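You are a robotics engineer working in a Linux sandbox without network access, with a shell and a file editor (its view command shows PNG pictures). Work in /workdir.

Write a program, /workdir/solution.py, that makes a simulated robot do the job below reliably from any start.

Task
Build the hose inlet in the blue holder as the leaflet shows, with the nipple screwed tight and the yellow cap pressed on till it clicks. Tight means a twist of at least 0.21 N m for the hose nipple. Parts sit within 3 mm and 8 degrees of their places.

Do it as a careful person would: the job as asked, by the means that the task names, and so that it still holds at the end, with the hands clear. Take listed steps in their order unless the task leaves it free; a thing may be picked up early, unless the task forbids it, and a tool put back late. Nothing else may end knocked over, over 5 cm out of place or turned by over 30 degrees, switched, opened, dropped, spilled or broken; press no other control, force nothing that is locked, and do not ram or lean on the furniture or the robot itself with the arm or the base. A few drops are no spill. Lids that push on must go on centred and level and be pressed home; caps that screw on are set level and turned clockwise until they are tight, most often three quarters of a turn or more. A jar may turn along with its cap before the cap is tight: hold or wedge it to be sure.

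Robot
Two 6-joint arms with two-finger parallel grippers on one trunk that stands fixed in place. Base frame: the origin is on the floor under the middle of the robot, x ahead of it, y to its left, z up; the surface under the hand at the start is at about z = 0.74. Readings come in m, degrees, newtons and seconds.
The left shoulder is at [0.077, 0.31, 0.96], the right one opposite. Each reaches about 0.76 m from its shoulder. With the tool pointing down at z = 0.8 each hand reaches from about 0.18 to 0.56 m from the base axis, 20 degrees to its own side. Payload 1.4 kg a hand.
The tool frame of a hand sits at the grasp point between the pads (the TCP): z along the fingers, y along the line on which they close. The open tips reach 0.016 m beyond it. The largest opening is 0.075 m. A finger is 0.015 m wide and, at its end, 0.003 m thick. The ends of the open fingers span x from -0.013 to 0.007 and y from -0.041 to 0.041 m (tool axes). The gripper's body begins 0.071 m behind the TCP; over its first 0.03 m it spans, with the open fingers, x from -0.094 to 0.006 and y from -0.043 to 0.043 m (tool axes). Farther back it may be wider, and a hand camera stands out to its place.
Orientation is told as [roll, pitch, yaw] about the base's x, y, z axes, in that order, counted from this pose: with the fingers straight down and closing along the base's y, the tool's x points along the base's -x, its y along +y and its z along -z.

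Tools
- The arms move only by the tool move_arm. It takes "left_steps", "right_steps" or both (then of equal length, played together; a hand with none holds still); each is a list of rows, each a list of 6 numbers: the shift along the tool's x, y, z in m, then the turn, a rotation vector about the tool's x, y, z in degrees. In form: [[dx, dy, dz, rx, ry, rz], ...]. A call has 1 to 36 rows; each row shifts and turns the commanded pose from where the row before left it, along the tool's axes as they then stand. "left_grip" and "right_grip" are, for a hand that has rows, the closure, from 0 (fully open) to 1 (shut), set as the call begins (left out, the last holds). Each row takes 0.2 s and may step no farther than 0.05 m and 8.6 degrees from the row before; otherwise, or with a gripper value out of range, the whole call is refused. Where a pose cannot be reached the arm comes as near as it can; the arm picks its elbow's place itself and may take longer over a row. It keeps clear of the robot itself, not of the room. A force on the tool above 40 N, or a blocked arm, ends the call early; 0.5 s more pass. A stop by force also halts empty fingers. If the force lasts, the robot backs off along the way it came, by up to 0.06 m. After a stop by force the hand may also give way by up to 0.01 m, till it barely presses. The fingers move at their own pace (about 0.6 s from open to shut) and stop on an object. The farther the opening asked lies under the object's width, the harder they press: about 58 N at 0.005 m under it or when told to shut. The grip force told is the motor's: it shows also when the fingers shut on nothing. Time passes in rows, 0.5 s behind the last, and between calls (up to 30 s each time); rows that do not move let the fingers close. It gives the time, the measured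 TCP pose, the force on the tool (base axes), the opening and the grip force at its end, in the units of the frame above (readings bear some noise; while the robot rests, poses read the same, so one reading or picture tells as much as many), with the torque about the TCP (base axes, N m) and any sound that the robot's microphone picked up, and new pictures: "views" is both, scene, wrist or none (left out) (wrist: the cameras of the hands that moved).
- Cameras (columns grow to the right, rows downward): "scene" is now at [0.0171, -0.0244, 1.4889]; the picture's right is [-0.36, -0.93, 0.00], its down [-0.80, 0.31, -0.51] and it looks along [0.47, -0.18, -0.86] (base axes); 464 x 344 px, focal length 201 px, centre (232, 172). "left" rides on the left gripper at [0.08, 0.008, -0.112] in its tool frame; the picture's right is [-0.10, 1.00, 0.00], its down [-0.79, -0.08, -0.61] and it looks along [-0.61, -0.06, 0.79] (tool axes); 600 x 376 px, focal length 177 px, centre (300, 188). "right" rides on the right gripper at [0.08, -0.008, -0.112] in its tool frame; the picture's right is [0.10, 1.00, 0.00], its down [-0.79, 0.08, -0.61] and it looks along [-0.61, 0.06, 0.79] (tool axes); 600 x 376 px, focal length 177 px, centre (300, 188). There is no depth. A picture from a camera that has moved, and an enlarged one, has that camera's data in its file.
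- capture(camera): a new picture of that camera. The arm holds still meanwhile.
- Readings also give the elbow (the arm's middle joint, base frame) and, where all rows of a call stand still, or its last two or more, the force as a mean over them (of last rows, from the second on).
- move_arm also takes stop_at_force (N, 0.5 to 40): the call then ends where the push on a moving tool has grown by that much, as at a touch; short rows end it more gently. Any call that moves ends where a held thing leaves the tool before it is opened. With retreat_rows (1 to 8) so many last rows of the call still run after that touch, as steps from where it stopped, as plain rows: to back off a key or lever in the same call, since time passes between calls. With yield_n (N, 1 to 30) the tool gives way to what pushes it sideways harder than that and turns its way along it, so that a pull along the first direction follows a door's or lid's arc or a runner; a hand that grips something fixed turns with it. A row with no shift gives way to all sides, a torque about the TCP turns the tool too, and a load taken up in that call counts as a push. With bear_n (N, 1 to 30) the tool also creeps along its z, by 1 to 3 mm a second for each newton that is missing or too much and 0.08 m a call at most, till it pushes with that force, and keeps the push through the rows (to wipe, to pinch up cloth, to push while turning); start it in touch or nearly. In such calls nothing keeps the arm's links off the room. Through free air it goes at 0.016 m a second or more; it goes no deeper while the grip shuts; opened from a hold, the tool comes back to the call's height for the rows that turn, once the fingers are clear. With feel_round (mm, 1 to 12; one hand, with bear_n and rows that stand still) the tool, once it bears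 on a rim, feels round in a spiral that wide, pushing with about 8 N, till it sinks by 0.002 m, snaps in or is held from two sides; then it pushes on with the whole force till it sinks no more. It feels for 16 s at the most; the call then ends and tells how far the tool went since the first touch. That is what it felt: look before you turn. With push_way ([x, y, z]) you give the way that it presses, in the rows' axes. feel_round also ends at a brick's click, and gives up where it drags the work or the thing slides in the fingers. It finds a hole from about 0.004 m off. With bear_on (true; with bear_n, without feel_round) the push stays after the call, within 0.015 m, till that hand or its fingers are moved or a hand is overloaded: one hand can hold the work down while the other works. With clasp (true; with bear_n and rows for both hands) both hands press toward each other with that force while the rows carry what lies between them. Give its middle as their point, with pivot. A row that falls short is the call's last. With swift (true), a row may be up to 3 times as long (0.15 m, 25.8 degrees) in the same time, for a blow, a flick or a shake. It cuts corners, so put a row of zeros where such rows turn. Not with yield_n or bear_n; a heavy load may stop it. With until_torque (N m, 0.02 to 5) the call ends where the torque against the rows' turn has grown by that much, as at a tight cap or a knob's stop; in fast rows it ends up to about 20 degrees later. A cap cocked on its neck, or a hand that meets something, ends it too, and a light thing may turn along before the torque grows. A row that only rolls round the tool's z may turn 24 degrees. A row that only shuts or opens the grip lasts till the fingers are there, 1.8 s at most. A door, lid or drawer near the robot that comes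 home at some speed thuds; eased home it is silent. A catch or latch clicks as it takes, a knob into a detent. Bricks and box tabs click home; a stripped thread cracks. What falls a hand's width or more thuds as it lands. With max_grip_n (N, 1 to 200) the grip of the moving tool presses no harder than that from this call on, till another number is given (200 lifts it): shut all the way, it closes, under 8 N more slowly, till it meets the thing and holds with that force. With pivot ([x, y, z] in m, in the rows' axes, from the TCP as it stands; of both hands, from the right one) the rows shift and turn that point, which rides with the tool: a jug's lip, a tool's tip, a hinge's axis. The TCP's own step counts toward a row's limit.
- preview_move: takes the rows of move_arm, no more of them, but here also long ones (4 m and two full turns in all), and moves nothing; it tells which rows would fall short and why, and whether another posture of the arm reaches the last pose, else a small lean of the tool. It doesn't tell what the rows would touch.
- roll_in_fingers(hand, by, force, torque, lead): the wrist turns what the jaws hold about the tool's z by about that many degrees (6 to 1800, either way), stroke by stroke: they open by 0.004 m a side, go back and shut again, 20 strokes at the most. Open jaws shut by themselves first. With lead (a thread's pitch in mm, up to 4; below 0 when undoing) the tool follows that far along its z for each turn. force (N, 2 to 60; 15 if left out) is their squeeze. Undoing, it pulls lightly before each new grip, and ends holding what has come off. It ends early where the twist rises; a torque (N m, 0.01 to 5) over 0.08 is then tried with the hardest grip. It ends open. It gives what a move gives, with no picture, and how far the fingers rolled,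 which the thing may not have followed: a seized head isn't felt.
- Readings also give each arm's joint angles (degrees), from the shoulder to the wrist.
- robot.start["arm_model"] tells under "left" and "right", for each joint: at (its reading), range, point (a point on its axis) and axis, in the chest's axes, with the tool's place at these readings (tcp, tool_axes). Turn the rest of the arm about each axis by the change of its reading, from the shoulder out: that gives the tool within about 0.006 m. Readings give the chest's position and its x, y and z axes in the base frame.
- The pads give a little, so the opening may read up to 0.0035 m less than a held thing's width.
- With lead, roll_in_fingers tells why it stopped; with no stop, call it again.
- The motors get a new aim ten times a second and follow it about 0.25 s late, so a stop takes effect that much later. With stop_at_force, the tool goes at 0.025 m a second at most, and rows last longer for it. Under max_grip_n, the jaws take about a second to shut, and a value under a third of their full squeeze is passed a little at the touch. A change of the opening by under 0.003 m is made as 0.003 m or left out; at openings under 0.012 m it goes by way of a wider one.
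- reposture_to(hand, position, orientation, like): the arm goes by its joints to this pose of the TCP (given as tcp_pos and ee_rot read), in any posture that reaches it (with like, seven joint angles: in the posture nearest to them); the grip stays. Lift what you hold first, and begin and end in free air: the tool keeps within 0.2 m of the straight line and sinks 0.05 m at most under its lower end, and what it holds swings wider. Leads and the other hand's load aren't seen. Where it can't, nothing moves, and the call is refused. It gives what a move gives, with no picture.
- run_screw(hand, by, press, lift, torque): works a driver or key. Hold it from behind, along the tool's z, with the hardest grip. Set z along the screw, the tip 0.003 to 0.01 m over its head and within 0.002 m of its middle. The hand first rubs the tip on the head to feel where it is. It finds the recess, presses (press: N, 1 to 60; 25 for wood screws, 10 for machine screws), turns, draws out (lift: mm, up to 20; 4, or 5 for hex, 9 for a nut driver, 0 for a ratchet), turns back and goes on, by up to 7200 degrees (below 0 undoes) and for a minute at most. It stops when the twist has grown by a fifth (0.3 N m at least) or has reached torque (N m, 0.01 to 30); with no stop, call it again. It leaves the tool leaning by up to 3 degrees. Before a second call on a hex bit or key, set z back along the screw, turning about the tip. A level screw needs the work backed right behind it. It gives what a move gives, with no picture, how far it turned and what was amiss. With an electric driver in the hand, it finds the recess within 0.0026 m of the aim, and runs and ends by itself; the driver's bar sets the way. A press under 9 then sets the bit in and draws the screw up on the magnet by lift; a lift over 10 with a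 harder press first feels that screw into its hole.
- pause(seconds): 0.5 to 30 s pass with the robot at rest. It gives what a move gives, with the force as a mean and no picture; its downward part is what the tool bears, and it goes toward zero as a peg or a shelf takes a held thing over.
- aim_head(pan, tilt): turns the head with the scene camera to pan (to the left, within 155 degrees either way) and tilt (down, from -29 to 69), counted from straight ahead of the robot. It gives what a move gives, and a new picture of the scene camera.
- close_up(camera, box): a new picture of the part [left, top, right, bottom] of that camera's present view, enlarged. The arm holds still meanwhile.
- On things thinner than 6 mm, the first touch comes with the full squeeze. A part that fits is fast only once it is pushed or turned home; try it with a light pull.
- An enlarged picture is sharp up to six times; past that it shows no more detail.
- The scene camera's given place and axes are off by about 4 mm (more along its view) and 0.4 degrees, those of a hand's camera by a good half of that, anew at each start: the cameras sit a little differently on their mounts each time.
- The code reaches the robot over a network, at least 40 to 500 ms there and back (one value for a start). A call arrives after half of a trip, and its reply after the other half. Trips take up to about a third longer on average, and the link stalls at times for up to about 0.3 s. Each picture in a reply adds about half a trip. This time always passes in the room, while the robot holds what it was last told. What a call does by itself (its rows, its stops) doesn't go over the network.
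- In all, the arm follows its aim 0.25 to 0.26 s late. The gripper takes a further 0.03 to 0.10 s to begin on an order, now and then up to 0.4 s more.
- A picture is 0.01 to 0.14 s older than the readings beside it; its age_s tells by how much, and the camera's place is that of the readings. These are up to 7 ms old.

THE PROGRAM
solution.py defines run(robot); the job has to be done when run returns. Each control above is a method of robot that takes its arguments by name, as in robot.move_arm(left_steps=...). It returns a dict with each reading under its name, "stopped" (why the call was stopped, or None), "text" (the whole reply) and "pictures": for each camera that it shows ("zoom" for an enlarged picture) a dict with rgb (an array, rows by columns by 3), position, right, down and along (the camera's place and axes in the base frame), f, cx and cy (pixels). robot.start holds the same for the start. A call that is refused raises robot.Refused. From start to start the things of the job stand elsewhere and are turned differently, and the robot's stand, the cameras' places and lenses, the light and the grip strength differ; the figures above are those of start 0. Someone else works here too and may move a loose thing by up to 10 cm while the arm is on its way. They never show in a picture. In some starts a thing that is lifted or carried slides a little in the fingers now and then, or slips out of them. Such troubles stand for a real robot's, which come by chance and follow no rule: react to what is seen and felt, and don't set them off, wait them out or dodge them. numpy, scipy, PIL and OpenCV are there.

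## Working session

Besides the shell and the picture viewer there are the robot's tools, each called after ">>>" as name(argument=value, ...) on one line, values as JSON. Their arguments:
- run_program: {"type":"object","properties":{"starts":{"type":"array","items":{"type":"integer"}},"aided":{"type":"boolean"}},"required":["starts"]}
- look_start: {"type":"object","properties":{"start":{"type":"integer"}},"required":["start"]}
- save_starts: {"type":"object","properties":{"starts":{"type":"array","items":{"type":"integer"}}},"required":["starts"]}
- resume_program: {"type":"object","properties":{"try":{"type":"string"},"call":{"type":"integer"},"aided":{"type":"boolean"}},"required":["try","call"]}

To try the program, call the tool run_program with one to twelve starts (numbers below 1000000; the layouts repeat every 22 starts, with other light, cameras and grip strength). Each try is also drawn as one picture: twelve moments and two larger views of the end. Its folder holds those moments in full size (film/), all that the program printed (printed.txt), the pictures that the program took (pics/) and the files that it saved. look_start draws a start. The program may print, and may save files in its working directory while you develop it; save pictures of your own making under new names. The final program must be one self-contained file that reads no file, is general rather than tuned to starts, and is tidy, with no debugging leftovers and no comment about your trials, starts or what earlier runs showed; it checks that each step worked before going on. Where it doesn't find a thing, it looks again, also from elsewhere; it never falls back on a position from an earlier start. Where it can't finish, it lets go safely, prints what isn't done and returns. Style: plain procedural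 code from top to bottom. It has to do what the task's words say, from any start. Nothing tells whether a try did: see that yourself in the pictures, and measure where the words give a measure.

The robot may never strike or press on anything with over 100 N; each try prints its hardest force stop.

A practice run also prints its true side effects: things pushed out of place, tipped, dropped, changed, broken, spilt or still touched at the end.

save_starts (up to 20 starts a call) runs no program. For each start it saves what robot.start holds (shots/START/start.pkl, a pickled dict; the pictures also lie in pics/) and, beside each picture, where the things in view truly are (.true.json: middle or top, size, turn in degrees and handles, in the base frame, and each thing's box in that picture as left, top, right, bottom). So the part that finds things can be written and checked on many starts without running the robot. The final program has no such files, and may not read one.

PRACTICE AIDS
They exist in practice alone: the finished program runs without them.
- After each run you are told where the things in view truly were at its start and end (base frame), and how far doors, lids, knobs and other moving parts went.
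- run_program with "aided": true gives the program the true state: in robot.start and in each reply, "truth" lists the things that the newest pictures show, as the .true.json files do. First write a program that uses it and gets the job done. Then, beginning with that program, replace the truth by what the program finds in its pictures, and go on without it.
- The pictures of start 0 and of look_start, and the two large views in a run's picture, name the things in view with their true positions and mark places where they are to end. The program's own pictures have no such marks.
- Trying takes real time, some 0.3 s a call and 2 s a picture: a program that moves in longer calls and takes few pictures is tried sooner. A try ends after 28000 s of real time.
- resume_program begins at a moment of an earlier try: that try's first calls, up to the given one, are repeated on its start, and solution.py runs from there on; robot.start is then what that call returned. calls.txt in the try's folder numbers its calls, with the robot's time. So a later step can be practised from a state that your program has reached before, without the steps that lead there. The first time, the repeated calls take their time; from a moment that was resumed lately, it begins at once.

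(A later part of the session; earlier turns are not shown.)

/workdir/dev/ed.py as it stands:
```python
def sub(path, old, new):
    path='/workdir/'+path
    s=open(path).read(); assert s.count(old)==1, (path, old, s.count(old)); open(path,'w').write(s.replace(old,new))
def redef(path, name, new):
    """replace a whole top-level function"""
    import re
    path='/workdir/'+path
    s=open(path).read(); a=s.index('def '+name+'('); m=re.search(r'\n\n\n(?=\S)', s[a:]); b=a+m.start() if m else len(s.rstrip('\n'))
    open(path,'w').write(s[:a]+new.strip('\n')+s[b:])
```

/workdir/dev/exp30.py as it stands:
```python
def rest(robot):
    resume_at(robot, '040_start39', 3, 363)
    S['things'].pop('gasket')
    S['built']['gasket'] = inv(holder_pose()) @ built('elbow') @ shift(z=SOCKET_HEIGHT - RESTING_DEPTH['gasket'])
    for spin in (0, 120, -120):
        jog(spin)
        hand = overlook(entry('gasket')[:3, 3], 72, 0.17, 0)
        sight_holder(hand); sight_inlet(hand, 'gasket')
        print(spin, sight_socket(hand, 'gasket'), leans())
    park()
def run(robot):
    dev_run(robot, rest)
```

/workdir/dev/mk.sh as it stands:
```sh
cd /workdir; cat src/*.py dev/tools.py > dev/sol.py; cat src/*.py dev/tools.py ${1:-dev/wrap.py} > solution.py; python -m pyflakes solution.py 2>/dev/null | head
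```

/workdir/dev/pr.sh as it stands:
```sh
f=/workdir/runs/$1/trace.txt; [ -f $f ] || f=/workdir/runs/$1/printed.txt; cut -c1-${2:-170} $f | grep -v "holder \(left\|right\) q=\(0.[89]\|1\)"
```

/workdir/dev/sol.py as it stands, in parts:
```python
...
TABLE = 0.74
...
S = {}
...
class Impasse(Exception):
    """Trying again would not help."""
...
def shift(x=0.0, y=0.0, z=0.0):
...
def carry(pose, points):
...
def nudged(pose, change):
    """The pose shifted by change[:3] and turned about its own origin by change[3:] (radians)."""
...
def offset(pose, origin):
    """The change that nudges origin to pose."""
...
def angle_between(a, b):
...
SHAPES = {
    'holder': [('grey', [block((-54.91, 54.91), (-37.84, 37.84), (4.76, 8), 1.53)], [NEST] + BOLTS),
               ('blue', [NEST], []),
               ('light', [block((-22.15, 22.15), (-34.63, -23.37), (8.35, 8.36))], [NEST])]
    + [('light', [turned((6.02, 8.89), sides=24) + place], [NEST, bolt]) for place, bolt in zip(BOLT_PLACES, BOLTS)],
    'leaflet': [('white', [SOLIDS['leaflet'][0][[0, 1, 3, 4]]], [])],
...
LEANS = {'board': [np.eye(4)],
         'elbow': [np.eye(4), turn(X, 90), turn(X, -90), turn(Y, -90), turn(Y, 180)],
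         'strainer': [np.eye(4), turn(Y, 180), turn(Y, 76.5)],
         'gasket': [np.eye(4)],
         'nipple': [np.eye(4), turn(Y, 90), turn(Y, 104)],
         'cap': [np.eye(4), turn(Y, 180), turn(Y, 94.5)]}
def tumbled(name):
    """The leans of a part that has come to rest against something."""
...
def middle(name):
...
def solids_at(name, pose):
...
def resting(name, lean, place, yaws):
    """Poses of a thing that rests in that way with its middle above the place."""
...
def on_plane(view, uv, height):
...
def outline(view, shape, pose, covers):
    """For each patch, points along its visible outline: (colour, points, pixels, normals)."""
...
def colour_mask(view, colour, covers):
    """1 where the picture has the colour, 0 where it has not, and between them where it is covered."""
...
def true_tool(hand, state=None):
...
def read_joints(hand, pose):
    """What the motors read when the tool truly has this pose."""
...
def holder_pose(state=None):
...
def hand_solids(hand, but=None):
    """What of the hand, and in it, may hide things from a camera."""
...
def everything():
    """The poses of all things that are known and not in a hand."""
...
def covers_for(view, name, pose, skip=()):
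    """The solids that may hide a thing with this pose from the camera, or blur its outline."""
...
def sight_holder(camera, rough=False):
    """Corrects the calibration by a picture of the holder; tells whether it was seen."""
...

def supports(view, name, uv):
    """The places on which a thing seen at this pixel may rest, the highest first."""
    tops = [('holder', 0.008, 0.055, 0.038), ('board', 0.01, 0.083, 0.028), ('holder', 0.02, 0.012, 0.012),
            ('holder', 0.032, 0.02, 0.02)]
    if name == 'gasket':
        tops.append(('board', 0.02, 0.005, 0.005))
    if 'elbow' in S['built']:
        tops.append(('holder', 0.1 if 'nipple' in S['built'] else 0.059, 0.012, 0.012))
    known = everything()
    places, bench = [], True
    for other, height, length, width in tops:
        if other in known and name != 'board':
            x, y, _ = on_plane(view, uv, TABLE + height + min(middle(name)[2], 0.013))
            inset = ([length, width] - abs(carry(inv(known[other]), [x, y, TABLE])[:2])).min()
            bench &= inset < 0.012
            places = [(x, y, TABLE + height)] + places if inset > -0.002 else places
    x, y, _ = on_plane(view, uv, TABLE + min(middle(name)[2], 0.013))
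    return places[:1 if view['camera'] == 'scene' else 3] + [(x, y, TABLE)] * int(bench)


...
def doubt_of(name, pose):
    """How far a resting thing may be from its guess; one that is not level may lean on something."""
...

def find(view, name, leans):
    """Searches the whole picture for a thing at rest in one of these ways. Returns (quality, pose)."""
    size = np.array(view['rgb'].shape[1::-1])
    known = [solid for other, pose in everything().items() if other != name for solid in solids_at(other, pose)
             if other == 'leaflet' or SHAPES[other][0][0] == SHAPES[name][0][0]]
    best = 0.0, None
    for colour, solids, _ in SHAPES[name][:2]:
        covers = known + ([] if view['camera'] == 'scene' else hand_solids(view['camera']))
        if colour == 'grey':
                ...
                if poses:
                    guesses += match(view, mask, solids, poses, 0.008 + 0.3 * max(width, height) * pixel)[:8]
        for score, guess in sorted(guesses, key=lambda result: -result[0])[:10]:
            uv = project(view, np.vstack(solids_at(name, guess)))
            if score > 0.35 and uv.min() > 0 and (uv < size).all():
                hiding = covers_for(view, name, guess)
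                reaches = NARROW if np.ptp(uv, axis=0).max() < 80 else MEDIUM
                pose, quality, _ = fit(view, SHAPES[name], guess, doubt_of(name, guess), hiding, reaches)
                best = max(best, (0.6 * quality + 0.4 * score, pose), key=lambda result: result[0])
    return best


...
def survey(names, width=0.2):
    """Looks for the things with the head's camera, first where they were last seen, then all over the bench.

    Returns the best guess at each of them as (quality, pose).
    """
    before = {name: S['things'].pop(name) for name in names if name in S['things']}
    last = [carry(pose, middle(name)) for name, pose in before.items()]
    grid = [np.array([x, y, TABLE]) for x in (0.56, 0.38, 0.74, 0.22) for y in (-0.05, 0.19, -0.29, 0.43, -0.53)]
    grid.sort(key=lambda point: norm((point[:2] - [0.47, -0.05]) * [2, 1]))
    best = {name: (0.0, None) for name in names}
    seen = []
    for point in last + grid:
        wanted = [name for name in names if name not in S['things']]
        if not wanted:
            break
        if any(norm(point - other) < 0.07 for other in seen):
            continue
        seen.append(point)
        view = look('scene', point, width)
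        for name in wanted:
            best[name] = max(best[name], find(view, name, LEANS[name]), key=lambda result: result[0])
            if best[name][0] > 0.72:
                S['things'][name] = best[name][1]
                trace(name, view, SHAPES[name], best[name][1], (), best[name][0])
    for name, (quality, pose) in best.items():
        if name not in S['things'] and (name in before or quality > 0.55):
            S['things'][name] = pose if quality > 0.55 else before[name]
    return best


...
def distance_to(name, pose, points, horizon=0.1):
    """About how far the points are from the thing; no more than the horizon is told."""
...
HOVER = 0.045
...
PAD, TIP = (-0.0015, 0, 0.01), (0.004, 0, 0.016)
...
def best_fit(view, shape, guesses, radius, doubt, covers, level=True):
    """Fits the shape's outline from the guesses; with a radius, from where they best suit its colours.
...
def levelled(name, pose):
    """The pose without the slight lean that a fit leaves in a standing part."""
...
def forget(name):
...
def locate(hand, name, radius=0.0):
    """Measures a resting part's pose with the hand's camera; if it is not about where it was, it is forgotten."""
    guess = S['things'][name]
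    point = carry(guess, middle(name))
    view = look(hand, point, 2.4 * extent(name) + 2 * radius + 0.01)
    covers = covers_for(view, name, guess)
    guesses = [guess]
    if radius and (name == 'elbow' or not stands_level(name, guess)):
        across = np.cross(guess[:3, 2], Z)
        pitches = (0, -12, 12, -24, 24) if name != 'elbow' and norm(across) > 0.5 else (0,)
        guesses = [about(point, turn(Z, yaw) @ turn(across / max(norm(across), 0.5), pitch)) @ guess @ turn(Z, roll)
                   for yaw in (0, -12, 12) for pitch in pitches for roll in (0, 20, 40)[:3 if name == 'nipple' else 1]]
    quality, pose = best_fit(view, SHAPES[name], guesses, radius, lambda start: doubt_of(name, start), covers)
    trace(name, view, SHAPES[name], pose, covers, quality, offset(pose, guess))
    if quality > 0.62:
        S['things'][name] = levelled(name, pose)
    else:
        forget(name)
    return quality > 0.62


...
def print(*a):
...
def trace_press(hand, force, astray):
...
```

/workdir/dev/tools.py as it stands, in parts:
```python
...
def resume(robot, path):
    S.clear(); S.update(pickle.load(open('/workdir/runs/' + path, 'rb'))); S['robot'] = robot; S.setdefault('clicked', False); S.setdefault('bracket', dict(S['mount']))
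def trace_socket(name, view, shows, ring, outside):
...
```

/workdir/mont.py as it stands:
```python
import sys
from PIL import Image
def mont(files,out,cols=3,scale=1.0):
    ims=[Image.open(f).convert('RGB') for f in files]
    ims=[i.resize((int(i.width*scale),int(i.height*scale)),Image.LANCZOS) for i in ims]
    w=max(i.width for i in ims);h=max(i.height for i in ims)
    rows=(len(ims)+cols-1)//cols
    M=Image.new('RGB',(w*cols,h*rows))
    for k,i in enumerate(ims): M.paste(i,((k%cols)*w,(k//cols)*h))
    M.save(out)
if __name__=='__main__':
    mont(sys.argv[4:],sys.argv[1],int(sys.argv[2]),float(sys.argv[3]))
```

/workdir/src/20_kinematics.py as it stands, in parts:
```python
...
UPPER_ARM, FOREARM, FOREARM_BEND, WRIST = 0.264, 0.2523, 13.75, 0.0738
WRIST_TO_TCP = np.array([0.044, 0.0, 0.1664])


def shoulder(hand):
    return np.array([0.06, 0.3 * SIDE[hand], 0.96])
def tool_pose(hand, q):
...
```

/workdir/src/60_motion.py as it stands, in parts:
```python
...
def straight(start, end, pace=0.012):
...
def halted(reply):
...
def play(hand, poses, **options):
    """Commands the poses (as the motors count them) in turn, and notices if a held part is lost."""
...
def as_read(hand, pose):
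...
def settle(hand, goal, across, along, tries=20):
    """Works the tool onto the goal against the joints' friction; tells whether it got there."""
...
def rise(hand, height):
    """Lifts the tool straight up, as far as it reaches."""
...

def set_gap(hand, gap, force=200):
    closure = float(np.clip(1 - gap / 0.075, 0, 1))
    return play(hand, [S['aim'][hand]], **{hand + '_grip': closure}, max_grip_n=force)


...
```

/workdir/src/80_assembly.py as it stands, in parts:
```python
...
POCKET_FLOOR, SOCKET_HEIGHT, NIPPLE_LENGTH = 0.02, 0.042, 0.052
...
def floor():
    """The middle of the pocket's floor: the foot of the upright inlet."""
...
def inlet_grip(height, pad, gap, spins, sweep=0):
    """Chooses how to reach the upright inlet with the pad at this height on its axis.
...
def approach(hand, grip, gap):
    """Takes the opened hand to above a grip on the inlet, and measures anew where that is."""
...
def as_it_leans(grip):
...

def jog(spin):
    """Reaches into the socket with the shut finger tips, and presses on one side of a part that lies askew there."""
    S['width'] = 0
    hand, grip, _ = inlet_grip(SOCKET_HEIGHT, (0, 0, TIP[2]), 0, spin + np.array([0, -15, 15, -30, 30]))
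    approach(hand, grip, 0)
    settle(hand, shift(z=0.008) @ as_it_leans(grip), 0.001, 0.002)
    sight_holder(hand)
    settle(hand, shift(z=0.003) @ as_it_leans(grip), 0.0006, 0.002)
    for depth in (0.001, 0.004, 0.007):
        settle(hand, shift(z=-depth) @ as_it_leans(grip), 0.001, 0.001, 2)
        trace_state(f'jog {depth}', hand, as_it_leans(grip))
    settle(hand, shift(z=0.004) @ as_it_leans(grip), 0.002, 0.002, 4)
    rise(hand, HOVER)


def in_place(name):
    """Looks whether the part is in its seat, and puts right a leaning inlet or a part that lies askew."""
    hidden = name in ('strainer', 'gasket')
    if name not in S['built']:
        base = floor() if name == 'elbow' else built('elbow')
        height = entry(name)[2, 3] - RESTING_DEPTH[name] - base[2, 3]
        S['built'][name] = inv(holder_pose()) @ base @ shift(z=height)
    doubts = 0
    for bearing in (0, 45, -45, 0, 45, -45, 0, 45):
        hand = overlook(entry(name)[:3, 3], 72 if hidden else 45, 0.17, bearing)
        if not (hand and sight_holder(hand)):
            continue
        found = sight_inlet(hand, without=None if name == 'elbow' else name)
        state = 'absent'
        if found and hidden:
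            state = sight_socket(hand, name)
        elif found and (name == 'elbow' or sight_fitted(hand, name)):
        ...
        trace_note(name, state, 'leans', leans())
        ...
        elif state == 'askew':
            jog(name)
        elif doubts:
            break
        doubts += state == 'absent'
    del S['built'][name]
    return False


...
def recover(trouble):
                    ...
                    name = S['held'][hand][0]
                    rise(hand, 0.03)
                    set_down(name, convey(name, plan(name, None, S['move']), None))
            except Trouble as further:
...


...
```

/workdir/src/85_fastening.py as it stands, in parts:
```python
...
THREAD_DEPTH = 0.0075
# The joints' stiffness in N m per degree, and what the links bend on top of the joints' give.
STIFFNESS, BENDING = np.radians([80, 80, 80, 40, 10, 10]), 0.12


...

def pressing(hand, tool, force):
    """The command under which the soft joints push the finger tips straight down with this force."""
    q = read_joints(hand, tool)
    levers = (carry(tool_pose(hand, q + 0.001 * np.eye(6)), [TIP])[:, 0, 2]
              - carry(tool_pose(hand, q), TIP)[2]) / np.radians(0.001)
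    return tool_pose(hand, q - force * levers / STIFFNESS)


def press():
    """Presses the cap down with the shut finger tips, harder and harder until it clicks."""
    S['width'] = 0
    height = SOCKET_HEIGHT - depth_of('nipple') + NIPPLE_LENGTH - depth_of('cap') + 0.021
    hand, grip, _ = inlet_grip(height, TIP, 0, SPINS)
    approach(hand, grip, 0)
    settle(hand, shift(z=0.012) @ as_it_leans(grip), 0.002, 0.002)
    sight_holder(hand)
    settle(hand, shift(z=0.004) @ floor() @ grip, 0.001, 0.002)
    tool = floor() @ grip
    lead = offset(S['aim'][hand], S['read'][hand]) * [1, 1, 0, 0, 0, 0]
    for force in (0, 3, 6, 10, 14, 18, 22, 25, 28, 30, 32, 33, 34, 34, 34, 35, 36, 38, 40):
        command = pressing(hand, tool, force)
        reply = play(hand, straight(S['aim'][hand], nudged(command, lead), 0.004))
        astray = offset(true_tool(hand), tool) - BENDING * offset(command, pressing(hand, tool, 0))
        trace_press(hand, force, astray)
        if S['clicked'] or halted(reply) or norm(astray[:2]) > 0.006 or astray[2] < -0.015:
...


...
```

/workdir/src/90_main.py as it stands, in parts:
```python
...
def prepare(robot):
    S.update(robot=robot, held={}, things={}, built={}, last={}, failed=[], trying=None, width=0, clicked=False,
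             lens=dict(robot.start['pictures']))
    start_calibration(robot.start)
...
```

>>> resume_program(try="040_start39", call=363)

```text
start 39: the program ran to its end; ended at 569 s after 70 calls; force stops 0; side effects: none; picture: runs/041_start39/film.png
truly, at the start (base frame, m): inlet elbow middle [0.366, -0.215, 0.761], turned 25.0 degrees; hose nipple middle [0.441, -0.138, 0.753], turned -16.0 degrees; dust cap middle [0.549, -0.331, 0.75], turned 155.0 degrees; inlet parts board middle [0.551, 0.022, 0.751], turned -81.0 degrees
truly, at the end (base frame, m): inlet elbow middle [0.5, -0.162, 0.781], turned -90.0 degrees; mesh strainer middle [0.499, -0.15, 0.783], turned 32.0 degrees; fibre gasket middle [0.502, -0.149, 0.796], turned -106.0 degrees; hose nipple middle [0.435, -0.165, 0.752], turned -47.0 degrees; dust cap middle [0.549, -0.331, 0.75], turned 155.0 degrees
0 askew False
120 askew False
-120 askew False
cpu 4.9
```

```bash
cd /workdir && sh dev/pr.sh 041_start39 200; cd runs/041_start39; python ../../mont.py /tmp/m.png 3 0.8 $(grep socket trace.txt | sed 's/.*\[\([0-9]*\)\].*/\1/' | xargs printf "fit_%03d.jpg ")
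```

```text
c0 NOTE inlet_grip right tilt 10.0 sweep 0
  [2] c4 inlet right q=0.91 [-0.6  0.3  0.   0.  -0.  -0. ]
  c10 jog 0.001: off [-0.9 -0.2 -0.   0.  -0.  -0.1] lead [ 0.1  0.  -2.9 -0.   0.5  0.1] F [0.0, -0.2, 0.8] M [-0.03, 0.0, 0.0] gap 0.0 grip 45.8
  c11 jog 0.004: off [-0.4 -0.4 -3.8 -0.1  0.4 -0.1] lead [ 0.2  0.3 -1.7  0.1  0.1  0.2] F [-5.0, -1.8, 0.1] M [-0.01, -0.02, -0.02] gap 0.0 grip 45.9
  c13 jog 0.007: off [-1.4 -0.5 -6.2 -0.2  0.4  0. ] lead [ 2.   0.1 -2.   0.1 -0.3  0.1] F [0.7, -0.1, 0.8] M [0.0, 0.05, 0.02] gap 0.0 grip 45.2
  [5] c20 inlet right q=0.71 [-0.6  0.2  0.   0.  -0.  -0.5]
  [6] c21 socket gasket ring 0.57 outside 0.357
0 askew False
c21 NOTE inlet_grip right tilt 10.0 sweep 0
  [8] c25 inlet right q=0.74 [-0.4  0.5  0.  -0.  -0.  -0.2]
  c32 jog 0.001: off [-0.3 -0.5 -0.6 -0.1 -0.1 -0.2] lead [-0.6  0.6 -2.6  0.3  0.5  0.1] F [-0.1, 0.2, 0.3] M [-0.03, 0.0, 0.0] gap 0.0 grip 46.0
  c34 jog 0.004: off [-1.2  0.4 -4.2  0.2  0.3  0.3] lead [ 1.1 -0.  -1.6 -0.   0.  -0.2] F [-4.6, -2.5, 0.8] M [0.01, -0.02, 0.0] gap 0.0 grip 46.4
  c36 jog 0.007: off [-0.7  0.3 -4.7  0.3  0.2  0.2] lead [ 1.8 -0.2 -3.8 -0.1 -0.2 -0.2] F [0.2, 0.4, 1.1] M [0.0, 0.02, 0.0] gap 0.0 grip 46.2
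  [11] c44 inlet right q=0.74 [-0.5  0.2 -0.   0.   0.  -0.5]
  [12] c45 socket gasket ring 0.71 outside 0.286
120 askew False
c45 NOTE inlet_grip right tilt 10.0 sweep 0
  [14] c49 inlet right q=0.95 [-0.3  0.5  0.   0.  -0.  -0.1]
  c55 jog 0.001: off [-0.3  0.7 -0.4 -0.1  0.1  0.1] lead [ 0.  -1.7 -1.9  0.2  0.3 -0.2] F [-5.5, -2.3, 0.1] M [-0.02, -0.04, 0.02] gap 0.0 grip 45.5
  c57 jog 0.004: off [ 0.3 -0.6 -2.2 -0.1  0.1 -0. ] lead [-0.6 -0.6 -3.1  0.4  0.3 -0.2] F [-0.6, 0.2, 0.2] M [-0.01, 0.01, -0.05] gap 0.0 grip 46.6
  c59 jog 0.007: off [ 0.8 -0.9 -3.3  0.3 -0.2 -0.1] lead [-1.6  0.1 -7.3  0.1  0.5 -0.1] F [5.1, 1.1, 2.3] M [-0.04, 0.03, -0.03] gap 0.0 grip 46.6
  [17] c68 inlet right q=0.71 [-0.5  0.2 -0.   0.   0.  -0.6]
  [18] c69 socket gasket ring 0.72 outside 0.275
-120 askew False
cpu 4.9
```

View /tmp/m.png

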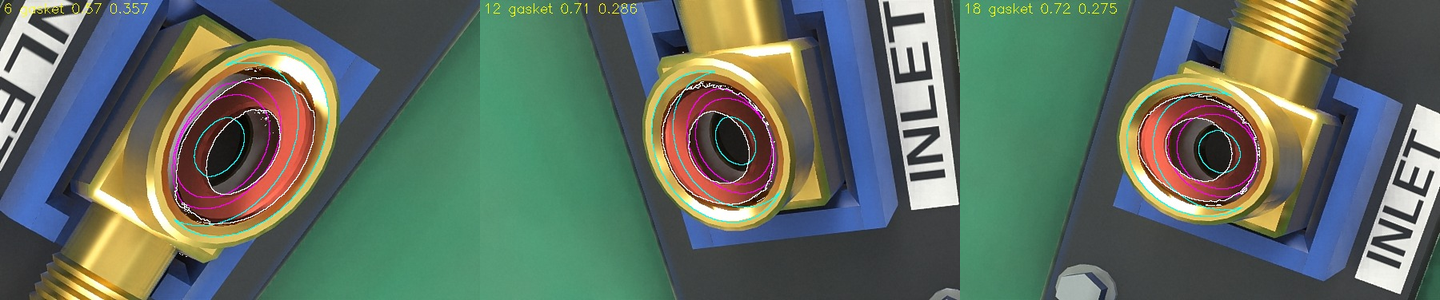

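```bash
cd /workdir && python - <<'E'
import sys; sys.path.insert(0,'dev')
from ed import *
redef('src/80_assembly.py','jog','''
def jog(spin):
    """Reaches into the socket with the shut finger tips, and presses on one side of a part that lies askew there."""
    S['width'] = 0
    hand, grip, _ = inlet_grip(SOCKET_HEIGHT, (0, 0, TIP[2]), 0, spin + np.array([0, -15, 15, -30, 30]))
    approach(hand, grip, 0)
    settle(hand, shift(z=0.008) @ as_it_leans(grip), 0.001, 0.002)
    sight_holder(hand)
    settle(hand, shift(z=0.002) @ as_it_leans(grip), 0.0006, 0.002)
    bear_down(hand, shift(z=-0.003) @ as_it_leans(grip), (0, 2, 4, 7, 10, 13, 16, 19, 22), 0.0035)
    settle(hand, shift(z=0.004) @ as_it_leans(grip), 0.002, 0.002, 4)
    rise(hand, HOVER)
''')
s=open('src/85_fastening.py').read()
a=s.index('def pressing('); b=s.index('def press()')
s=s[:a]+s[b:]
s=s.replace("""# The joints' stiffness in N m per degree, and what the links bend on top of the joints' give.
STIFFNESS, BENDING = np.radians([80, 80, 80, 40, 10, 10]), 0.12
""","")
a=s.index("    tool = floor() @ grip\n    lead = offset"); b=s.index("    rise(hand, 0.03)\n    if not S['clicked']")
s=s[:a]+"    bear_down(hand, floor() @ grip, (0, 3, 6, 10, 14, 18, 22, 25, 28, 30, 32, 33, 34, 34, 34, 35, 36, 38, 40), 0.015)\n"+s[b:]
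open('src/85_fastening.py','w').write(s)
sub('src/60_motion.py',"def set_gap(",'''def pressing(hand, tool, force):
    """The command under which the soft joints push the finger tips straight down with this force."""
    q = read_joints(hand, tool)
    levers = (carry(tool_pose(hand, q + 0.001 * np.eye(6)), [TIP])[:, 0, 2]
              - carry(tool_pose(hand, q), TIP)[2]) / np.radians(0.001)
    return tool_pose(hand, q - force * levers / STIFFNESS)


def bear_down(hand, tool, forces, depth):
    """Presses down at this pose with each force in turn, until a cap clicks or the tool has sunk that deep."""
    lead = offset(S['aim'][hand], S['read'][hand]) * [1, 1, 0, 0, 0, 0]
    for force in forces:
        command = pressing(hand, tool, force)
        reply = play(hand, straight(S['aim'][hand], nudged(command, lead), 0.004))
        astray = offset(true_tool(hand), tool) - BENDING * offset(command, pressing(hand, tool, 0))
        trace_press(hand, force, astray)
        if S['clicked'] or halted(reply) or norm(astray[:2]) > 0.006 or astray[2] < -depth:
            break
        lead[:2] -= 0.4 * astray[:2]
    if not halted(reply):
        play(hand, straight(S['aim'][hand], as_read(hand, tool), 0.006))


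def set_gap(''')
sub('src/20_kinematics.py',"WRIST_TO_TCP = np.array([0.044, 0.0, 0.1664])\n","""WRIST_TO_TCP = np.array([0.044, 0.0, 0.1664])
# The joints' stiffness in N m per degree, and what the links bend on top of the joints' give.
STIFFNESS, BENDING = np.radians([80, 80, 80, 40, 10, 10]), 0.12
""")
E
sed -i 's/(0, 120, -120)/(-120, 120)/' dev/exp30.py && sh dev/mk.sh dev/exp30.py
```

```text
(no output)
```

>>> resume_program(try="040_start39", call=363)

```text
start 39: the program ran to its end; ended at 570 s after 64 calls; force stops 0; side effects: none; picture: runs/042_start39/film.png
truly, at the start (base frame, m): inlet elbow middle [0.366, -0.215, 0.761], turned 25.0 degrees; hose nipple middle [0.441, -0.138, 0.753], turned -16.0 degrees; dust cap middle [0.549, -0.331, 0.75], turned 155.0 degrees; inlet parts board middle [0.551, 0.022, 0.751], turned -81.0 degrees
truly, at the end (base frame, m): inlet elbow middle [0.5, -0.162, 0.781], turned -91.0 degrees; mesh strainer middle [0.5, -0.15, 0.783], turned 31.0 degrees; fibre gasket middle [0.501, -0.149, 0.792], turned -109.0 degrees; hose nipple middle [0.435, -0.165, 0.752], turned -47.0 degrees; dust cap middle [0.549, -0.331, 0.75], turned 155.0 degrees
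-120 askew False
120 seated False
cpu 3.4
```

```bash
cd /workdir && sh dev/pr.sh 042_start39 200; cd runs/042_start39; python ../../mont.py /tmp/m.png 3 0.8 $(grep socket trace.txt | sed 's/.*\[\([0-9]*\)\].*/\1/' | xargs printf "fit_%03d.jpg ")
```

```text
c0 NOTE inlet_grip right tilt 10.0 sweep 0
  [2] c4 inlet right q=0.94 [-0.3  0.4  0.   0.  -0.  -0. ]
    pr 0 F [0.0, 0.1, 0.8] astray [-0.3 -0.5  1.6  0.2 -0.2  0. ]
    pr 2 F [-1.1, -0.4, 1.4] astray [-1.7 -1.  -2.7  0.   0.3  0.1]
    pr 4 F [2.5, -1.1, 2.5] astray [-1.3 -0.1 -1.9 -0.2  0.7  0. ]
    pr 7 F [3.2, 1.4, 7.1] astray [-0.2 -0.9 -1.1 -0.1  0.5  0. ]
    pr 10 F [3.7, 0.8, 9.3] astray [ 0.4 -1.2 -0.4 -0.1  0.3  0. ]
    pr 13 F [-0.2, 0.0, 11.3] astray [ 0.3 -0.1 -0.1 -0.1  0.3  0.1]
    pr 16 F [-0.5, -0.2, 12.6] astray [ 0.6  0.6  0.6 -0.1  0.3  0.3]
    pr 19 F [-2.1, -1.3, 16.3] astray [ 1.  -0.2  1.2 -0.1  0.1  0.2]
    pr 22 F [1.1, -1.0, 20.2] astray [ 1.7  0.5  2.  -0.1 -0.2  0.2]
  [5] c29 inlet right q=0.72 [-0.3  0.2 -0.   0.   0.  -0.6]
  [6] c30 socket gasket ring 0.78 outside 0.208
-120 askew False
c30 NOTE inlet_grip right tilt 10.0 sweep 0
  [8] c34 inlet right q=0.83 [-0.4  0.4 -0.   0.  -0.  -0. ]
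    pr 0 F [3.0, 0.7, 0.7] astray [ 0.7 -0.1  3.   0.2 -0.1 -0.2]
    pr 2 F [-0.9, -0.1, -0.3] astray [-1.3 -0.9 -3.1 -0.1  0.6 -0. ]
    pr 4 F [4.7, 3.0, 3.1] astray [-1.2  0.3 -2.7 -0.1  0.4  0.1]
    pr 7 F [-2.4, 0.0, 3.4] astray [-0.6 -0.  -3.3 -0.1  0.4 -0. ]
    pr 10 F [-0.6, 0.2, 8.2] astray [-0.  -0.  -2.5 -0.1  0.4 -0. ]
    pr 13 F [-0.7, -0.1, 11.1] astray [ 0.2  0.4 -2.  -0.   0.3  0.1]
    pr 16 F [-0.9, -0.3, 13.0] astray [ 0.7  0.4 -1.2  0.1  0.   0.1]
    pr 19 F [0.6, -0.6, 16.2] astray [ 1.4  0.4 -0.3  0.2  0.  -0. ]
    pr 22 F [-1.2, 0.3, 19.3] astray [ 1.7  0.7  0.3  0.2 -0.1  0.1]
  [11] c62 inlet right q=0.72 [-0.4  0.1 -0.   0.  -0.   0.2]
  [12] c63 socket gasket ring 0.99 outside 0.000
120 seated False
cpu 3.4
```

```bash
cd /workdir && python - <<'E'
import sys; sys.path.insert(0,'dev')
from ed import *
redef('src/80_assembly.py','jog','''
def jog():
    """Reaches into the socket with the shut finger tips and presses on what lies askew there, each time elsewhere."""
    S['width'] = 0
    S['jogs'] += 1
    hand, grip, _ = inlet_grip(SOCKET_HEIGHT, (0, 0, TIP[2]), 0, 135 * S['jogs'] + np.arange(-30, 31, 15))
    approach(hand, grip, 0)
    settle(hand, shift(z=0.008) @ as_it_leans(grip), 0.001, 0.002)
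    sight_holder(hand)
    settle(hand, shift(z=0.002) @ as_it_leans(grip), 0.0006, 0.002)
    bear_down(hand, shift(z=-0.003) @ as_it_leans(grip), (0, 2, 4, 7, 11, 15, 19), 0.005)
    settle(hand, shift(z=0.004) @ as_it_leans(grip), 0.002, 0.002, 4)
    rise(hand, HOVER)
''')
sub('src/80_assembly.py',"    doubts = 0\n    for bearing in (0, 45, -45, 0, 45, -45, 0, 45):","    doubts, state = 0, None\n    for bearing in (0, 45, -45) * 4:")
sub('src/80_assembly.py',"            jog(name)\n","            jog()\n")
sub('src/80_assembly.py',"""        doubts += state == 'absent'
""","""        doubts += state == 'absent'
    if state == 'askew':
        raise Impasse('the ' + name + ' lies askew in the socket')
""")
sub('src/90_main.py',"""    S.update(robot=robot, held={}, things={}, built={}, last={}, failed=[], trying=None, width=0, clicked=False,
             lens=dict(robot.start['pictures']))""","""    S.update(robot=robot, lens=dict(robot.start['pictures']), things={}, last={}, held={}, built={},
             failed=[], trying=None, width=0, jogs=0, clicked=False)""")
sub('dev/tools.py',"S.setdefault('clicked', False);","S.setdefault('clicked', False); S.setdefault('jogs', 0);")
E
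sh dev/mk.sh; sh dev/pr.sh 040_start39 150 | sed -n 1,100p | grep -v "line_up\|inlet \|depth\|holder" | head -75
```

```text
  [1] c4 leaflet scene q=1.00 
  [3] c6 board scene q=0.90 
  [4] c7 nipple scene q=0.81 
  [5] c8 gasket scene q=0.85 
  [6] c10 elbow scene q=0.88 
  [7] c12 cap scene q=0.98 
  [8] c29 fingers left q=0.97 [ 0.6 -1.  -2.  -0.2  0.1  0.1]
  [15] c43 fingers right q=0.97 [-3.5 -0.7  0.5  0.1 -0.  -0.1]
  [21] c54 board scene q=0.90 
  [22] c55 elbow scene q=0.87 
  [23] c55 nipple scene q=0.84 
  [24] c56 gasket scene q=0.85 
  [25] c58 cap scene q=0.99 
  plan nipple cost 0.8 st 8/76 rank 1 slant -90 from [ 0.437 -0.155  0.762] tilt 1 to [ 0.323 -0.12   0.763] tilt 0
  [26] c81 nipple right q=0.95 [ 0.   0.6 -0.  -2.   1.2 -0.1]
  [27] c84 nipple right q=0.94 [-0.9  0.8  0.5  1.3 -1.   0.1]
  c87 at grip: off [-0.6 -0.3 -0.4  0.   0.2  0.1] lead [-0.6 -0.2 -1.8 -0.4  0.2 -0.2] F [-3.5, -0.6, 0.6] M [0.0, 0.0, -0.02] gap 0.0256 grip 0.1
  c88 gripped: off [-0.3 -2.3 -0.8 -0.3  0.2 -0.4] lead [-0.9  1.8 -1.5 -0.1  0.2  0.2] F [-2.1, -1.6, 0.2] M [0.06, -0.03, -0.02] gap 0.012 grip 34.5
  c91 move_arm !! stopped in row 8 (right hand): the held thing left the tool; the commanded pose is now the []
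Trying again: the nipple slipped from the fingers
  [28] c94 board scene q=0.90 
  [29] c95 elbow scene q=0.87 
  [30] c95 nipple scene q=0.78 
  [31] c96 gasket scene q=0.85 
  [32] c98 cap scene q=0.99 
  [33] c119 sought nipple right q=0.87 
  [34] c120 sought nipple right q=0.83 
  plan elbow cost 0.4 st 1/2 rank 0 slant 5 from [ 0.354 -0.222  0.786] tilt 5 to [ 0.501 -0.148  0.806] tilt 5
  [35] c123 elbow right q=0.98 [-0.4 -0.6 -0.1  0.   0.4  0.6]
  [36] c126 elbow right q=0.94 [-0.  -0.7  0.   0.1  0.2 -0.3]
  c130 at grip: off [-0.6 -0.   0.1 -0.1 -0.   0. ] lead [-0.3 -0.1 -1.6  0.1  0.3  0.1] F [-0.9, 0.8, 0.0] M [0.03, 0.03, -0.01] gap 0.038 grip 0.0
  c131 gripped: off [-0.9 -0.  -0.3 -0.   0.1  0.1] lead [-0.  -0.1 -1.2  0.1  0.2  0.1] F [-0.6, 0.6, 0.5] M [-0.01, 0.0, 0.01] gap 0.0244 grip 31.1
  [37] c135 held elbow right q=0.98 [ 0.1 -0.2  0.1  0.   0.1  0.1]
  [38] c137 held elbow right q=0.96 [-0.1  0.4 -0.2 -0.2  0.2 -0.3]
  [40] c139 held elbow right q=0.93 [ 0.1 -0.3  0.   0.1  0.1  0.1]
  [42] c142 held elbow right q=0.76 [ 0.  -0.1  0.  -0.   0.  -0.1]
  [44] c145 held elbow right q=0.57 [-0.   0.  -0.  -0.1  0.  -0. ]
c162 NOTE elbow seated leans False
STATE 4 call 162
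  plan strainer cost 12.3 st 12/41 rank 2 slant -50 from [ 0.544 -0.14   0.758] tilt 25 to [ 0.32  -0.185  0.758] tilt 27
  [47] c165 strainer right q=0.66 [10.3 20.2  1.6  2.3 -7.9  3.6]
  plan strainer cost 10.5 st 12/77 rank 0 slant -60 from [ 0.546 -0.122  0.76 ] tilt 23 to [ 0.32  -0.192  0.761] tilt 16
  [48] c168 strainer right q=0.52 [ -5.  -11.1   1.    1.9  -8.2 -12. ]
  [49] c170 board scene q=0.90 
  [50] c171 gasket scene q=0.86 
  [51] c172 nipple scene q=0.84 
  [52] c172 cap scene q=0.98 
  [53] c194 sought strainer right q=0.54 
  [54] c195 sought strainer right q=0.48 
  [55] c197 sought strainer right q=0.51 
  [56] c198 sought strainer right q=0.45 
  [57] c200 sought strainer right q=0.00 
  [58] c202 sought strainer right q=0.00 
  [59] c204 sought strainer right q=0.46 
  [60] c206 sought strainer right q=0.00 
  [61] c208 sought strainer right q=0.57 
  [62] c209 sought strainer right q=0.47 
  [63] c211 sought strainer right q=0.65 
  [64] c212 sought strainer right q=0.58 
  [65] c214 sought strainer right q=0.50 
  [66] c215 sought strainer right q=0.42 
  [67] c217 sought strainer right q=0.31 
  [68] c219 sought strainer right q=0.83 
  [69] c220 sought strainer right q=0.63 
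  plan strainer cost 8.7 st 13/41 rank 0 slant 75 from [ 0.445 -0.142  0.762] tilt 15 to [ 0.325 -0.189  0.762] tilt 2
  [70] c223 strainer right q=0.86 [ 3.1  7.3  1.3 -7.1  3.7  2.1]
  plan strainer cost 9.4 st 13/77 rank 0 slant 90 from [ 0.445 -0.14   0.761] tilt 17 to [ 0.321 -0.181  0.761] tilt 14
  [71] c226 strainer right q=0.98 [ 3.   0.6 -1.3  9.7 -6.3 -5. ]
  plan strainer cost 8.9 st 13/41 rank 0 slant 75 from [ 0.452 -0.135  0.763] tilt 15 to [ 0.325 -0.189  0.762] tilt 2
  [72] c229 strainer right q=0.88 [-1.   0.2  0.2 -2.5  1.4  1.2]
  [73] c231 strainer right q=0.82 [-0.9  0.3  0.3 -3.   1.2  2.4]
  c234 at grip: off [ 0.5  0.3 -0.3  0.  -0.3 -0.3] lead [-0.4 -1.4 -1.4 -0.4  0.3  0.2] F [0.2, -0.3, 1.1] M [0.02, 0.04, -0.05] gap 0.0304 grip 0.1
  c235 gripped: off [ 3.9 -2.6  0.5 -1.1 -0.8 -0.1] lead [-3.7  1.5 -2.3  0.7  0.9 -0. ] F [-0.4, 0.7, 1.5] M [0.01, -0.03, 0.01] gap 0.0 grip 0.1
Trying again: the fingers missed the strainer
  [74] c243 board scene q=0.90 
```

```bash
cd /workdir/runs/040_start39 && python ../../mont.py /tmp/m.png 3 0.8 fit_004.jpg fit_047.jpg fit_054.jpg fit_064.jpg fit_068.jpg fit_071.jpg; ls ../../shots/17 ../../shots/17/pics; python - <<'E'
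import json,glob
for f in glob.glob('/workdir/shots/17/pics/*.true.json'):
    for t in json.load(open(f)) if isinstance(json.load(open(f)),list) else json.load(open(f)).get('things',[]): print(f[-22:], str(t)[:150])
E
```

```text
../../shots/17:
pics
start.pkl

../../shots/17/pics:
000_left.json
000_left.png
000_left.true.json
000_right.json
000_right.png
000_right.true.json
000_scene.json
000_scene.png
000_scene.true.json
cs/000_scene.true.json {'name': 'inlet elbow', 'centre': [0.366, -0.215, 0.761], 'size': [0.051, 0.026, 0.042], 'yaw': 25.0, 'tilt': 0, 'foot_top_z': [0.74, 0.782], 'box': [
cs/000_scene.true.json {'name': 'hose nipple', 'centre': [0.441, -0.138, 0.753], 'size': [0.03, 0.026, 0.052], 'yaw': -16.0, 'tilt': 90, 'foot_top_z': [0.733, 0.772], 'box':
cs/000_scene.true.json {'name': 'dust cap', 'centre': [0.549, -0.331, 0.75], 'size': [0.02, 0.019, 0.021], 'yaw': 155.0, 'tilt': 0, 'foot_top_z': [0.74, 0.761]}
cs/000_scene.true.json {'name': 'inlet parts board', 'centre': [0.551, 0.022, 0.751], 'size': [0.165, 0.056, 0.022], 'yaw': -81.0, 'tilt': 0, 'foot_top_z': [0.74, 0.762], 'b
cs/000_right.true.json {'name': 'inlet elbow', 'centre': [0.366, -0.215, 0.761], 'size': [0.051, 0.026, 0.042], 'yaw': 25.0, 'tilt': 0, 'foot_top_z': [0.74, 0.782], 'box': [
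cs/000_right.true.json {'name': 'hose nipple', 'centre': [0.441, -0.138, 0.753], 'size': [0.03, 0.026, 0.052], 'yaw': -16.0, 'tilt': 90, 'foot_top_z': [0.733, 0.772], 'box':
cs/000_right.true.json {'name': 'dust cap', 'centre': [0.549, -0.331, 0.75], 'size': [0.02, 0.019, 0.021], 'yaw': 155.0, 'tilt': 0, 'foot_top_z': [0.74, 0.761], 'box': [282,
cs/000_right.true.json {'name': 'inlet parts board', 'centre': [0.551, 0.022, 0.751], 'size': [0.165, 0.056, 0.022], 'yaw': -81.0, 'tilt': 0, 'foot_top_z': [0.74, 0.762], 'b
ics/000_left.true.json {'name': 'inlet elbow', 'centre': [0.366, -0.215, 0.761], 'size': [0.051, 0.026, 0.042], 'yaw': 25.0, 'tilt': 0, 'foot_top_z': [0.74, 0.782], 'box': [
ics/000_left.true.json {'name': 'hose nipple', 'centre': [0.441, -0.138, 0.753], 'size': [0.03, 0.026, 0.052], 'yaw': -16.0, 'tilt': 90, 'foot_top_z': [0.733, 0.772], 'box':
ics/000_left.true.json {'name': 'dust cap', 'centre': [0.549, -0.331, 0.75], 'size': [0.02, 0.019, 0.021], 'yaw': 155.0, 'tilt': 0, 'foot_top_z': [0.74, 0.761], 'box': [170,
ics/000_left.true.json {'name': 'inlet parts board', 'centre': [0.551, 0.022, 0.751], 'size': [0.165, 0.056, 0.022], 'yaw': -81.0, 'tilt': 0, 'foot_top_z': [0.74, 0.762], 'b
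```

View /tmp/m.png

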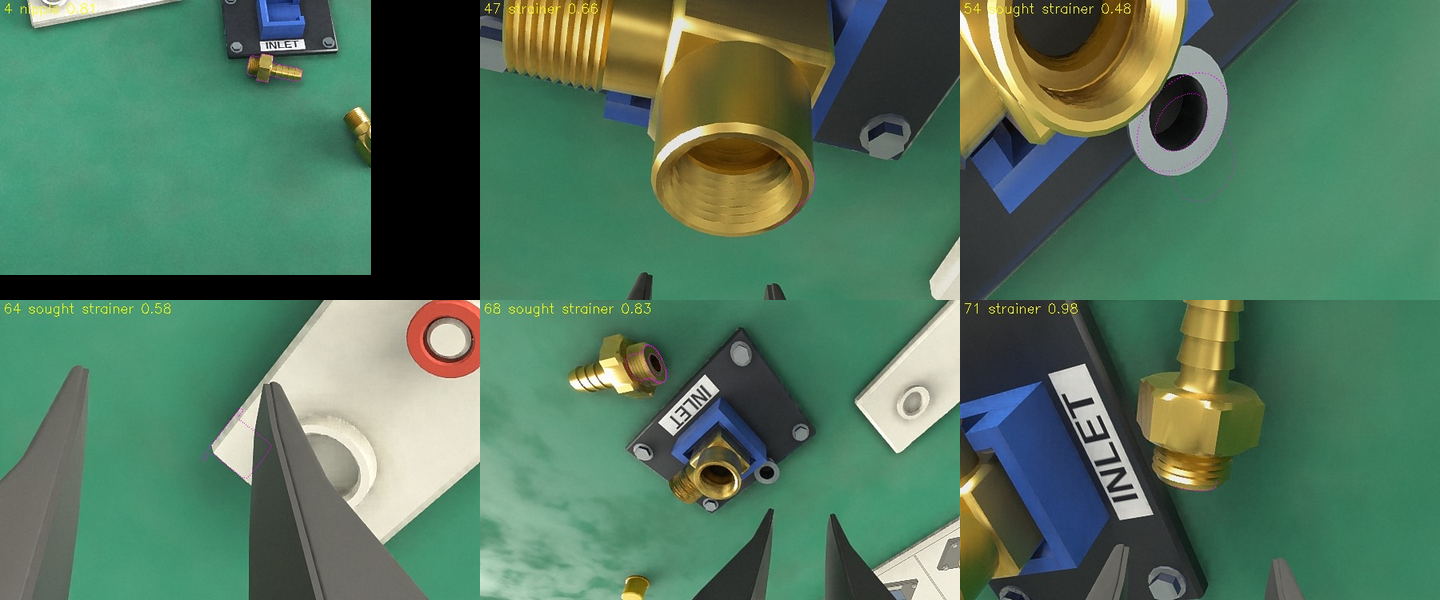

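```bash
cd /workdir && python - <<'E'
import sys; sys.path.insert(0,'dev')
from ed import *
sub('src/55_finding.py','''def supports(view, name, uv):
    """The places on which a thing seen at this pixel may rest, the highest first."""''','''def supports(view, name, uv, above):
    """The places on which a thing may rest whose point that far above its foot is at this pixel, the highest first."""''')
sub('src/55_finding.py',"TABLE + height + min(middle(name)[2], 0.013))","TABLE + height + above)")
sub('src/55_finding.py',"if inset > -0.002 else places","if inset > -0.004 else places")
sub('src/55_finding.py',"on_plane(view, uv, TABLE + min(middle(name)[2], 0.013))","on_plane(view, uv, TABLE + above)")
sub('src/55_finding.py',"supports(view, name, uv):","supports(view, name, uv, min(np.vstack(solids)[:, 2].mean(), 0.013)):")
sub('src/55_finding.py',"""                best = max(best, (0.6 * quality + 0.4 * score, pose), key=lambda result: result[0])
""","""                if credible(view, name, pose, hiding):
                    best = max(best, (0.6 * quality + 0.4 * score, pose), key=lambda result: result[0])
""")
sub('src/55_finding.py',"def find(view, name, leans):",'''def credible(view, name, pose, covers):
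    """Whether a fitted pose leaves enough of the thing in sight, and does not put it inside another."""
    shown, whole = (sum(len(patch[1]) for patch in outline(view, SHAPES[name], pose, hiding)) for hiding in (covers, ()))
    centre = carry(pose, [middle(name)])
    return shown > 0.2 * whole and all(distance_to(other, place, centre)[0] > -0.003
                                       for other, place in everything().items() if other not in (name, 'leaflet'))


def find(view, name, leans):''')
sub('src/55_finding.py',"""    for name, (quality, pose) in best.items():
        if name not in S['things'] and (name in before or quality > 0.55):
            S['things'][name] = pose if quality > 0.55 else before[name]
    return best
""","""    S['things'] = {**before, **S['things']}
    return best
""")
sub('src/75_handling.py',"""    if quality > 0.62:
        S['things'][name] = levelled(name, pose)
    else:
        forget(name)
    return quality > 0.62
""","""    if quality > 0.62 and credible(view, name, pose, covers):
        S['things'][name] = levelled(name, pose)
    else:
        forget(name)
    return name in S['things']
""")
E
sh dev/mk.sh; cat > /tmp/t3.py <<'E'
import sys,pickle; sys.path.insert(0,'dev')
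import sol
from sol import *
d='runs/040_start39'
L=pickle.load(open(d+'/log.pkl','rb')); S.update(pickle.load(open(d+'/state_4.pkl','rb')))
F={f['n']:f for f in L['fits']}
S['things'].pop('strainer')
for n in list(range(53,70)):
    f=F[n]; sol.true_tool=lambda h,state=None: f['tool']; S['gap']['right']=0.031
    a=find(f['view'],'strainer',LEANS['strainer']); b=find(f['view'],'strainer',tumbled('strainer'))
    print(n,'old %.2f'%f['q'],*[('%.2f'%q, None if p is None else carry(p,middle('strainer')).round(3), None if p is None else round(angle_between(p[:3,2],Z))) for q,p in (a,b)])
for n in (47,70,71):
    f=F[n]; print(n,credible(f['view'],'strainer',f['pose'],f['covers']))
E
python /tmp/t3.py
```

```text
53 old 0.54 ('0.54', array([ 0.546, -0.136,  0.748]), 74) ('0.55', array([ 0.541, -0.136,  0.749]), 90)
54 old 0.48 ('0.49', array([ 0.546, -0.136,  0.747]), 68) ('0.43', array([ 0.535, -0.137,  0.748]), 40)
55 old 0.51 ('0.51', array([ 0.542, -0.138,  0.747]), 76) ('0.54', array([ 0.542, -0.137,  0.747]), 75)
56 old 0.45 ('0.45', array([ 0.546, -0.137,  0.747]), 70) ('0.40', array([ 0.534, -0.137,  0.748]), 45)
57 old 0.00 ('0.00', None, None) ('0.00', None, None)
58 old 0.00 ('0.00', None, None) ('0.00', None, None)
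59 old 0.46 ('0.00', None, None) ('0.00', None, None)
60 old 0.00 ('0.00', None, None) ('0.00', None, None)
61 old 0.57 ('0.53', array([ 0.538, -0.134,  0.755]), 76) ('0.54', array([ 0.539, -0.134,  0.751]), 120)
62 old 0.47 ('0.46', array([ 0.54 , -0.129,  0.747]), 75) ('0.47', array([ 0.54 , -0.129,  0.747]), 74)
63 old 0.65 ('0.56', array([0.561, 0.108, 0.747]), 78) ('0.63', array([0.56 , 0.106, 0.749]), 91)
64 old 0.58 ('0.48', array([0.562, 0.102, 0.747]), 79) ('0.57', array([0.562, 0.097, 0.759]), 86)
65 old 0.50 ('0.50', array([ 0.539, -0.142,  0.747]), 78) ('0.51', array([ 0.54 , -0.145,  0.749]), 90)
66 old 0.42 ('0.42', array([ 0.538, -0.142,  0.747]), 81) ('0.37', array([ 0.54 , -0.145,  0.749]), 88)
67 old 0.31 ('0.18', array([ 0.446, -0.147,  0.747]), 0) ('0.37', array([ 0.45 , -0.146,  0.749]), 30)
68 old 0.83 ('0.80', array([ 0.444, -0.151,  0.747]), 73) ('0.85', array([ 0.444, -0.15 ,  0.749]), 82)
69 old 0.63 ('0.62', array([ 0.444, -0.151,  0.746]), 73) ('0.60', array([ 0.444, -0.151,  0.749]), 76)
47 True
70 True
71 True
```

```bash
cd /workdir && cat > /tmp/t4.py <<'E'
import sys,pickle; sys.path.insert(0,'dev')
import sol
from sol import *
d='runs/040_start39'
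L=pickle.load(open(d+'/log.pkl','rb')); S.update(pickle.load(open(d+'/state_4.pkl','rb')))
F={f['n']:f for f in L['fits']}
S['things'].pop('strainer')
print(holder_pose()[:3,3], carry(S['things']['nipple'],middle('nipple')))
ims=[]
for n in (54,62,69):
    f=F[n]; sol.true_tool=lambda h,state=None: f['tool']; view=f['view']
    covers=hand_solids('right')
    for c in ('dark','grey'):
        cv=covers+([s for o,p in everything().items() for s in solids_at(o,p)] if c=='grey' else [s for o,p in everything().items() for s in solids_at(o,p) if o in('holder','leaflet')])
        cv=[s for s in cv if carry(inv(view['eye']), s)[:, 2].min() > 0.02]
        m=colour_mask(view,c,cv); ims.append(np.repeat((m*255).astype(np.uint8)[...,None],3,2))
    ims.append(view['rgb'][...,::-1])
    for z in (0,0.008):
      g=resting('strainer',np.eye(4),(0.538,-0.133,TABLE+z),np.array([0.]))[0]
      hid=covers_for(view,'strainer',g)
      q,p=best_fit(view,SHAPES['strainer'],[shift(a,b)@g for a in (-.005,0,.005) for b in (-.005,0,.005)],0,lambda s:doubt_of('strainer',s),hid)
      print(n,z,round(q,2),p[:3,3],angle_between(p[:3,2],Z).round(1), carry(inv(holder_pose()),p[:3,3]))
cv2.imwrite('/tmp/m.png',cv2.resize(np.vstack([np.hstack(ims[i:i+3]) for i in (0,3,6)]),None,fx=.6,fy=.6))
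E
python /tmp/t4.py
```

```text
[ 0.501 -0.15   0.74 ] [ 0.436 -0.166  0.752]
54 0 1.0 [ 0.533 -0.139  0.748] 0.2 [-0.011  0.032  0.008]
54 0.008 1.0 [ 0.533 -0.139  0.749] 0.1 [-0.011  0.032  0.009]
62 0 0.99 [ 0.534 -0.139  0.75 ] 0.4 [-0.011  0.033  0.01 ]
62 0.008 0.99 [ 0.534 -0.139  0.75 ] 0.3 [-0.011  0.033  0.01 ]
69 0 0.0 [ 0.533 -0.138  0.74 ] 0.0 [-0.012  0.032  0.   ]
69 0.008 0.0 [ 0.533 -0.138  0.748] 0.0 [-0.012  0.032  0.008]
```

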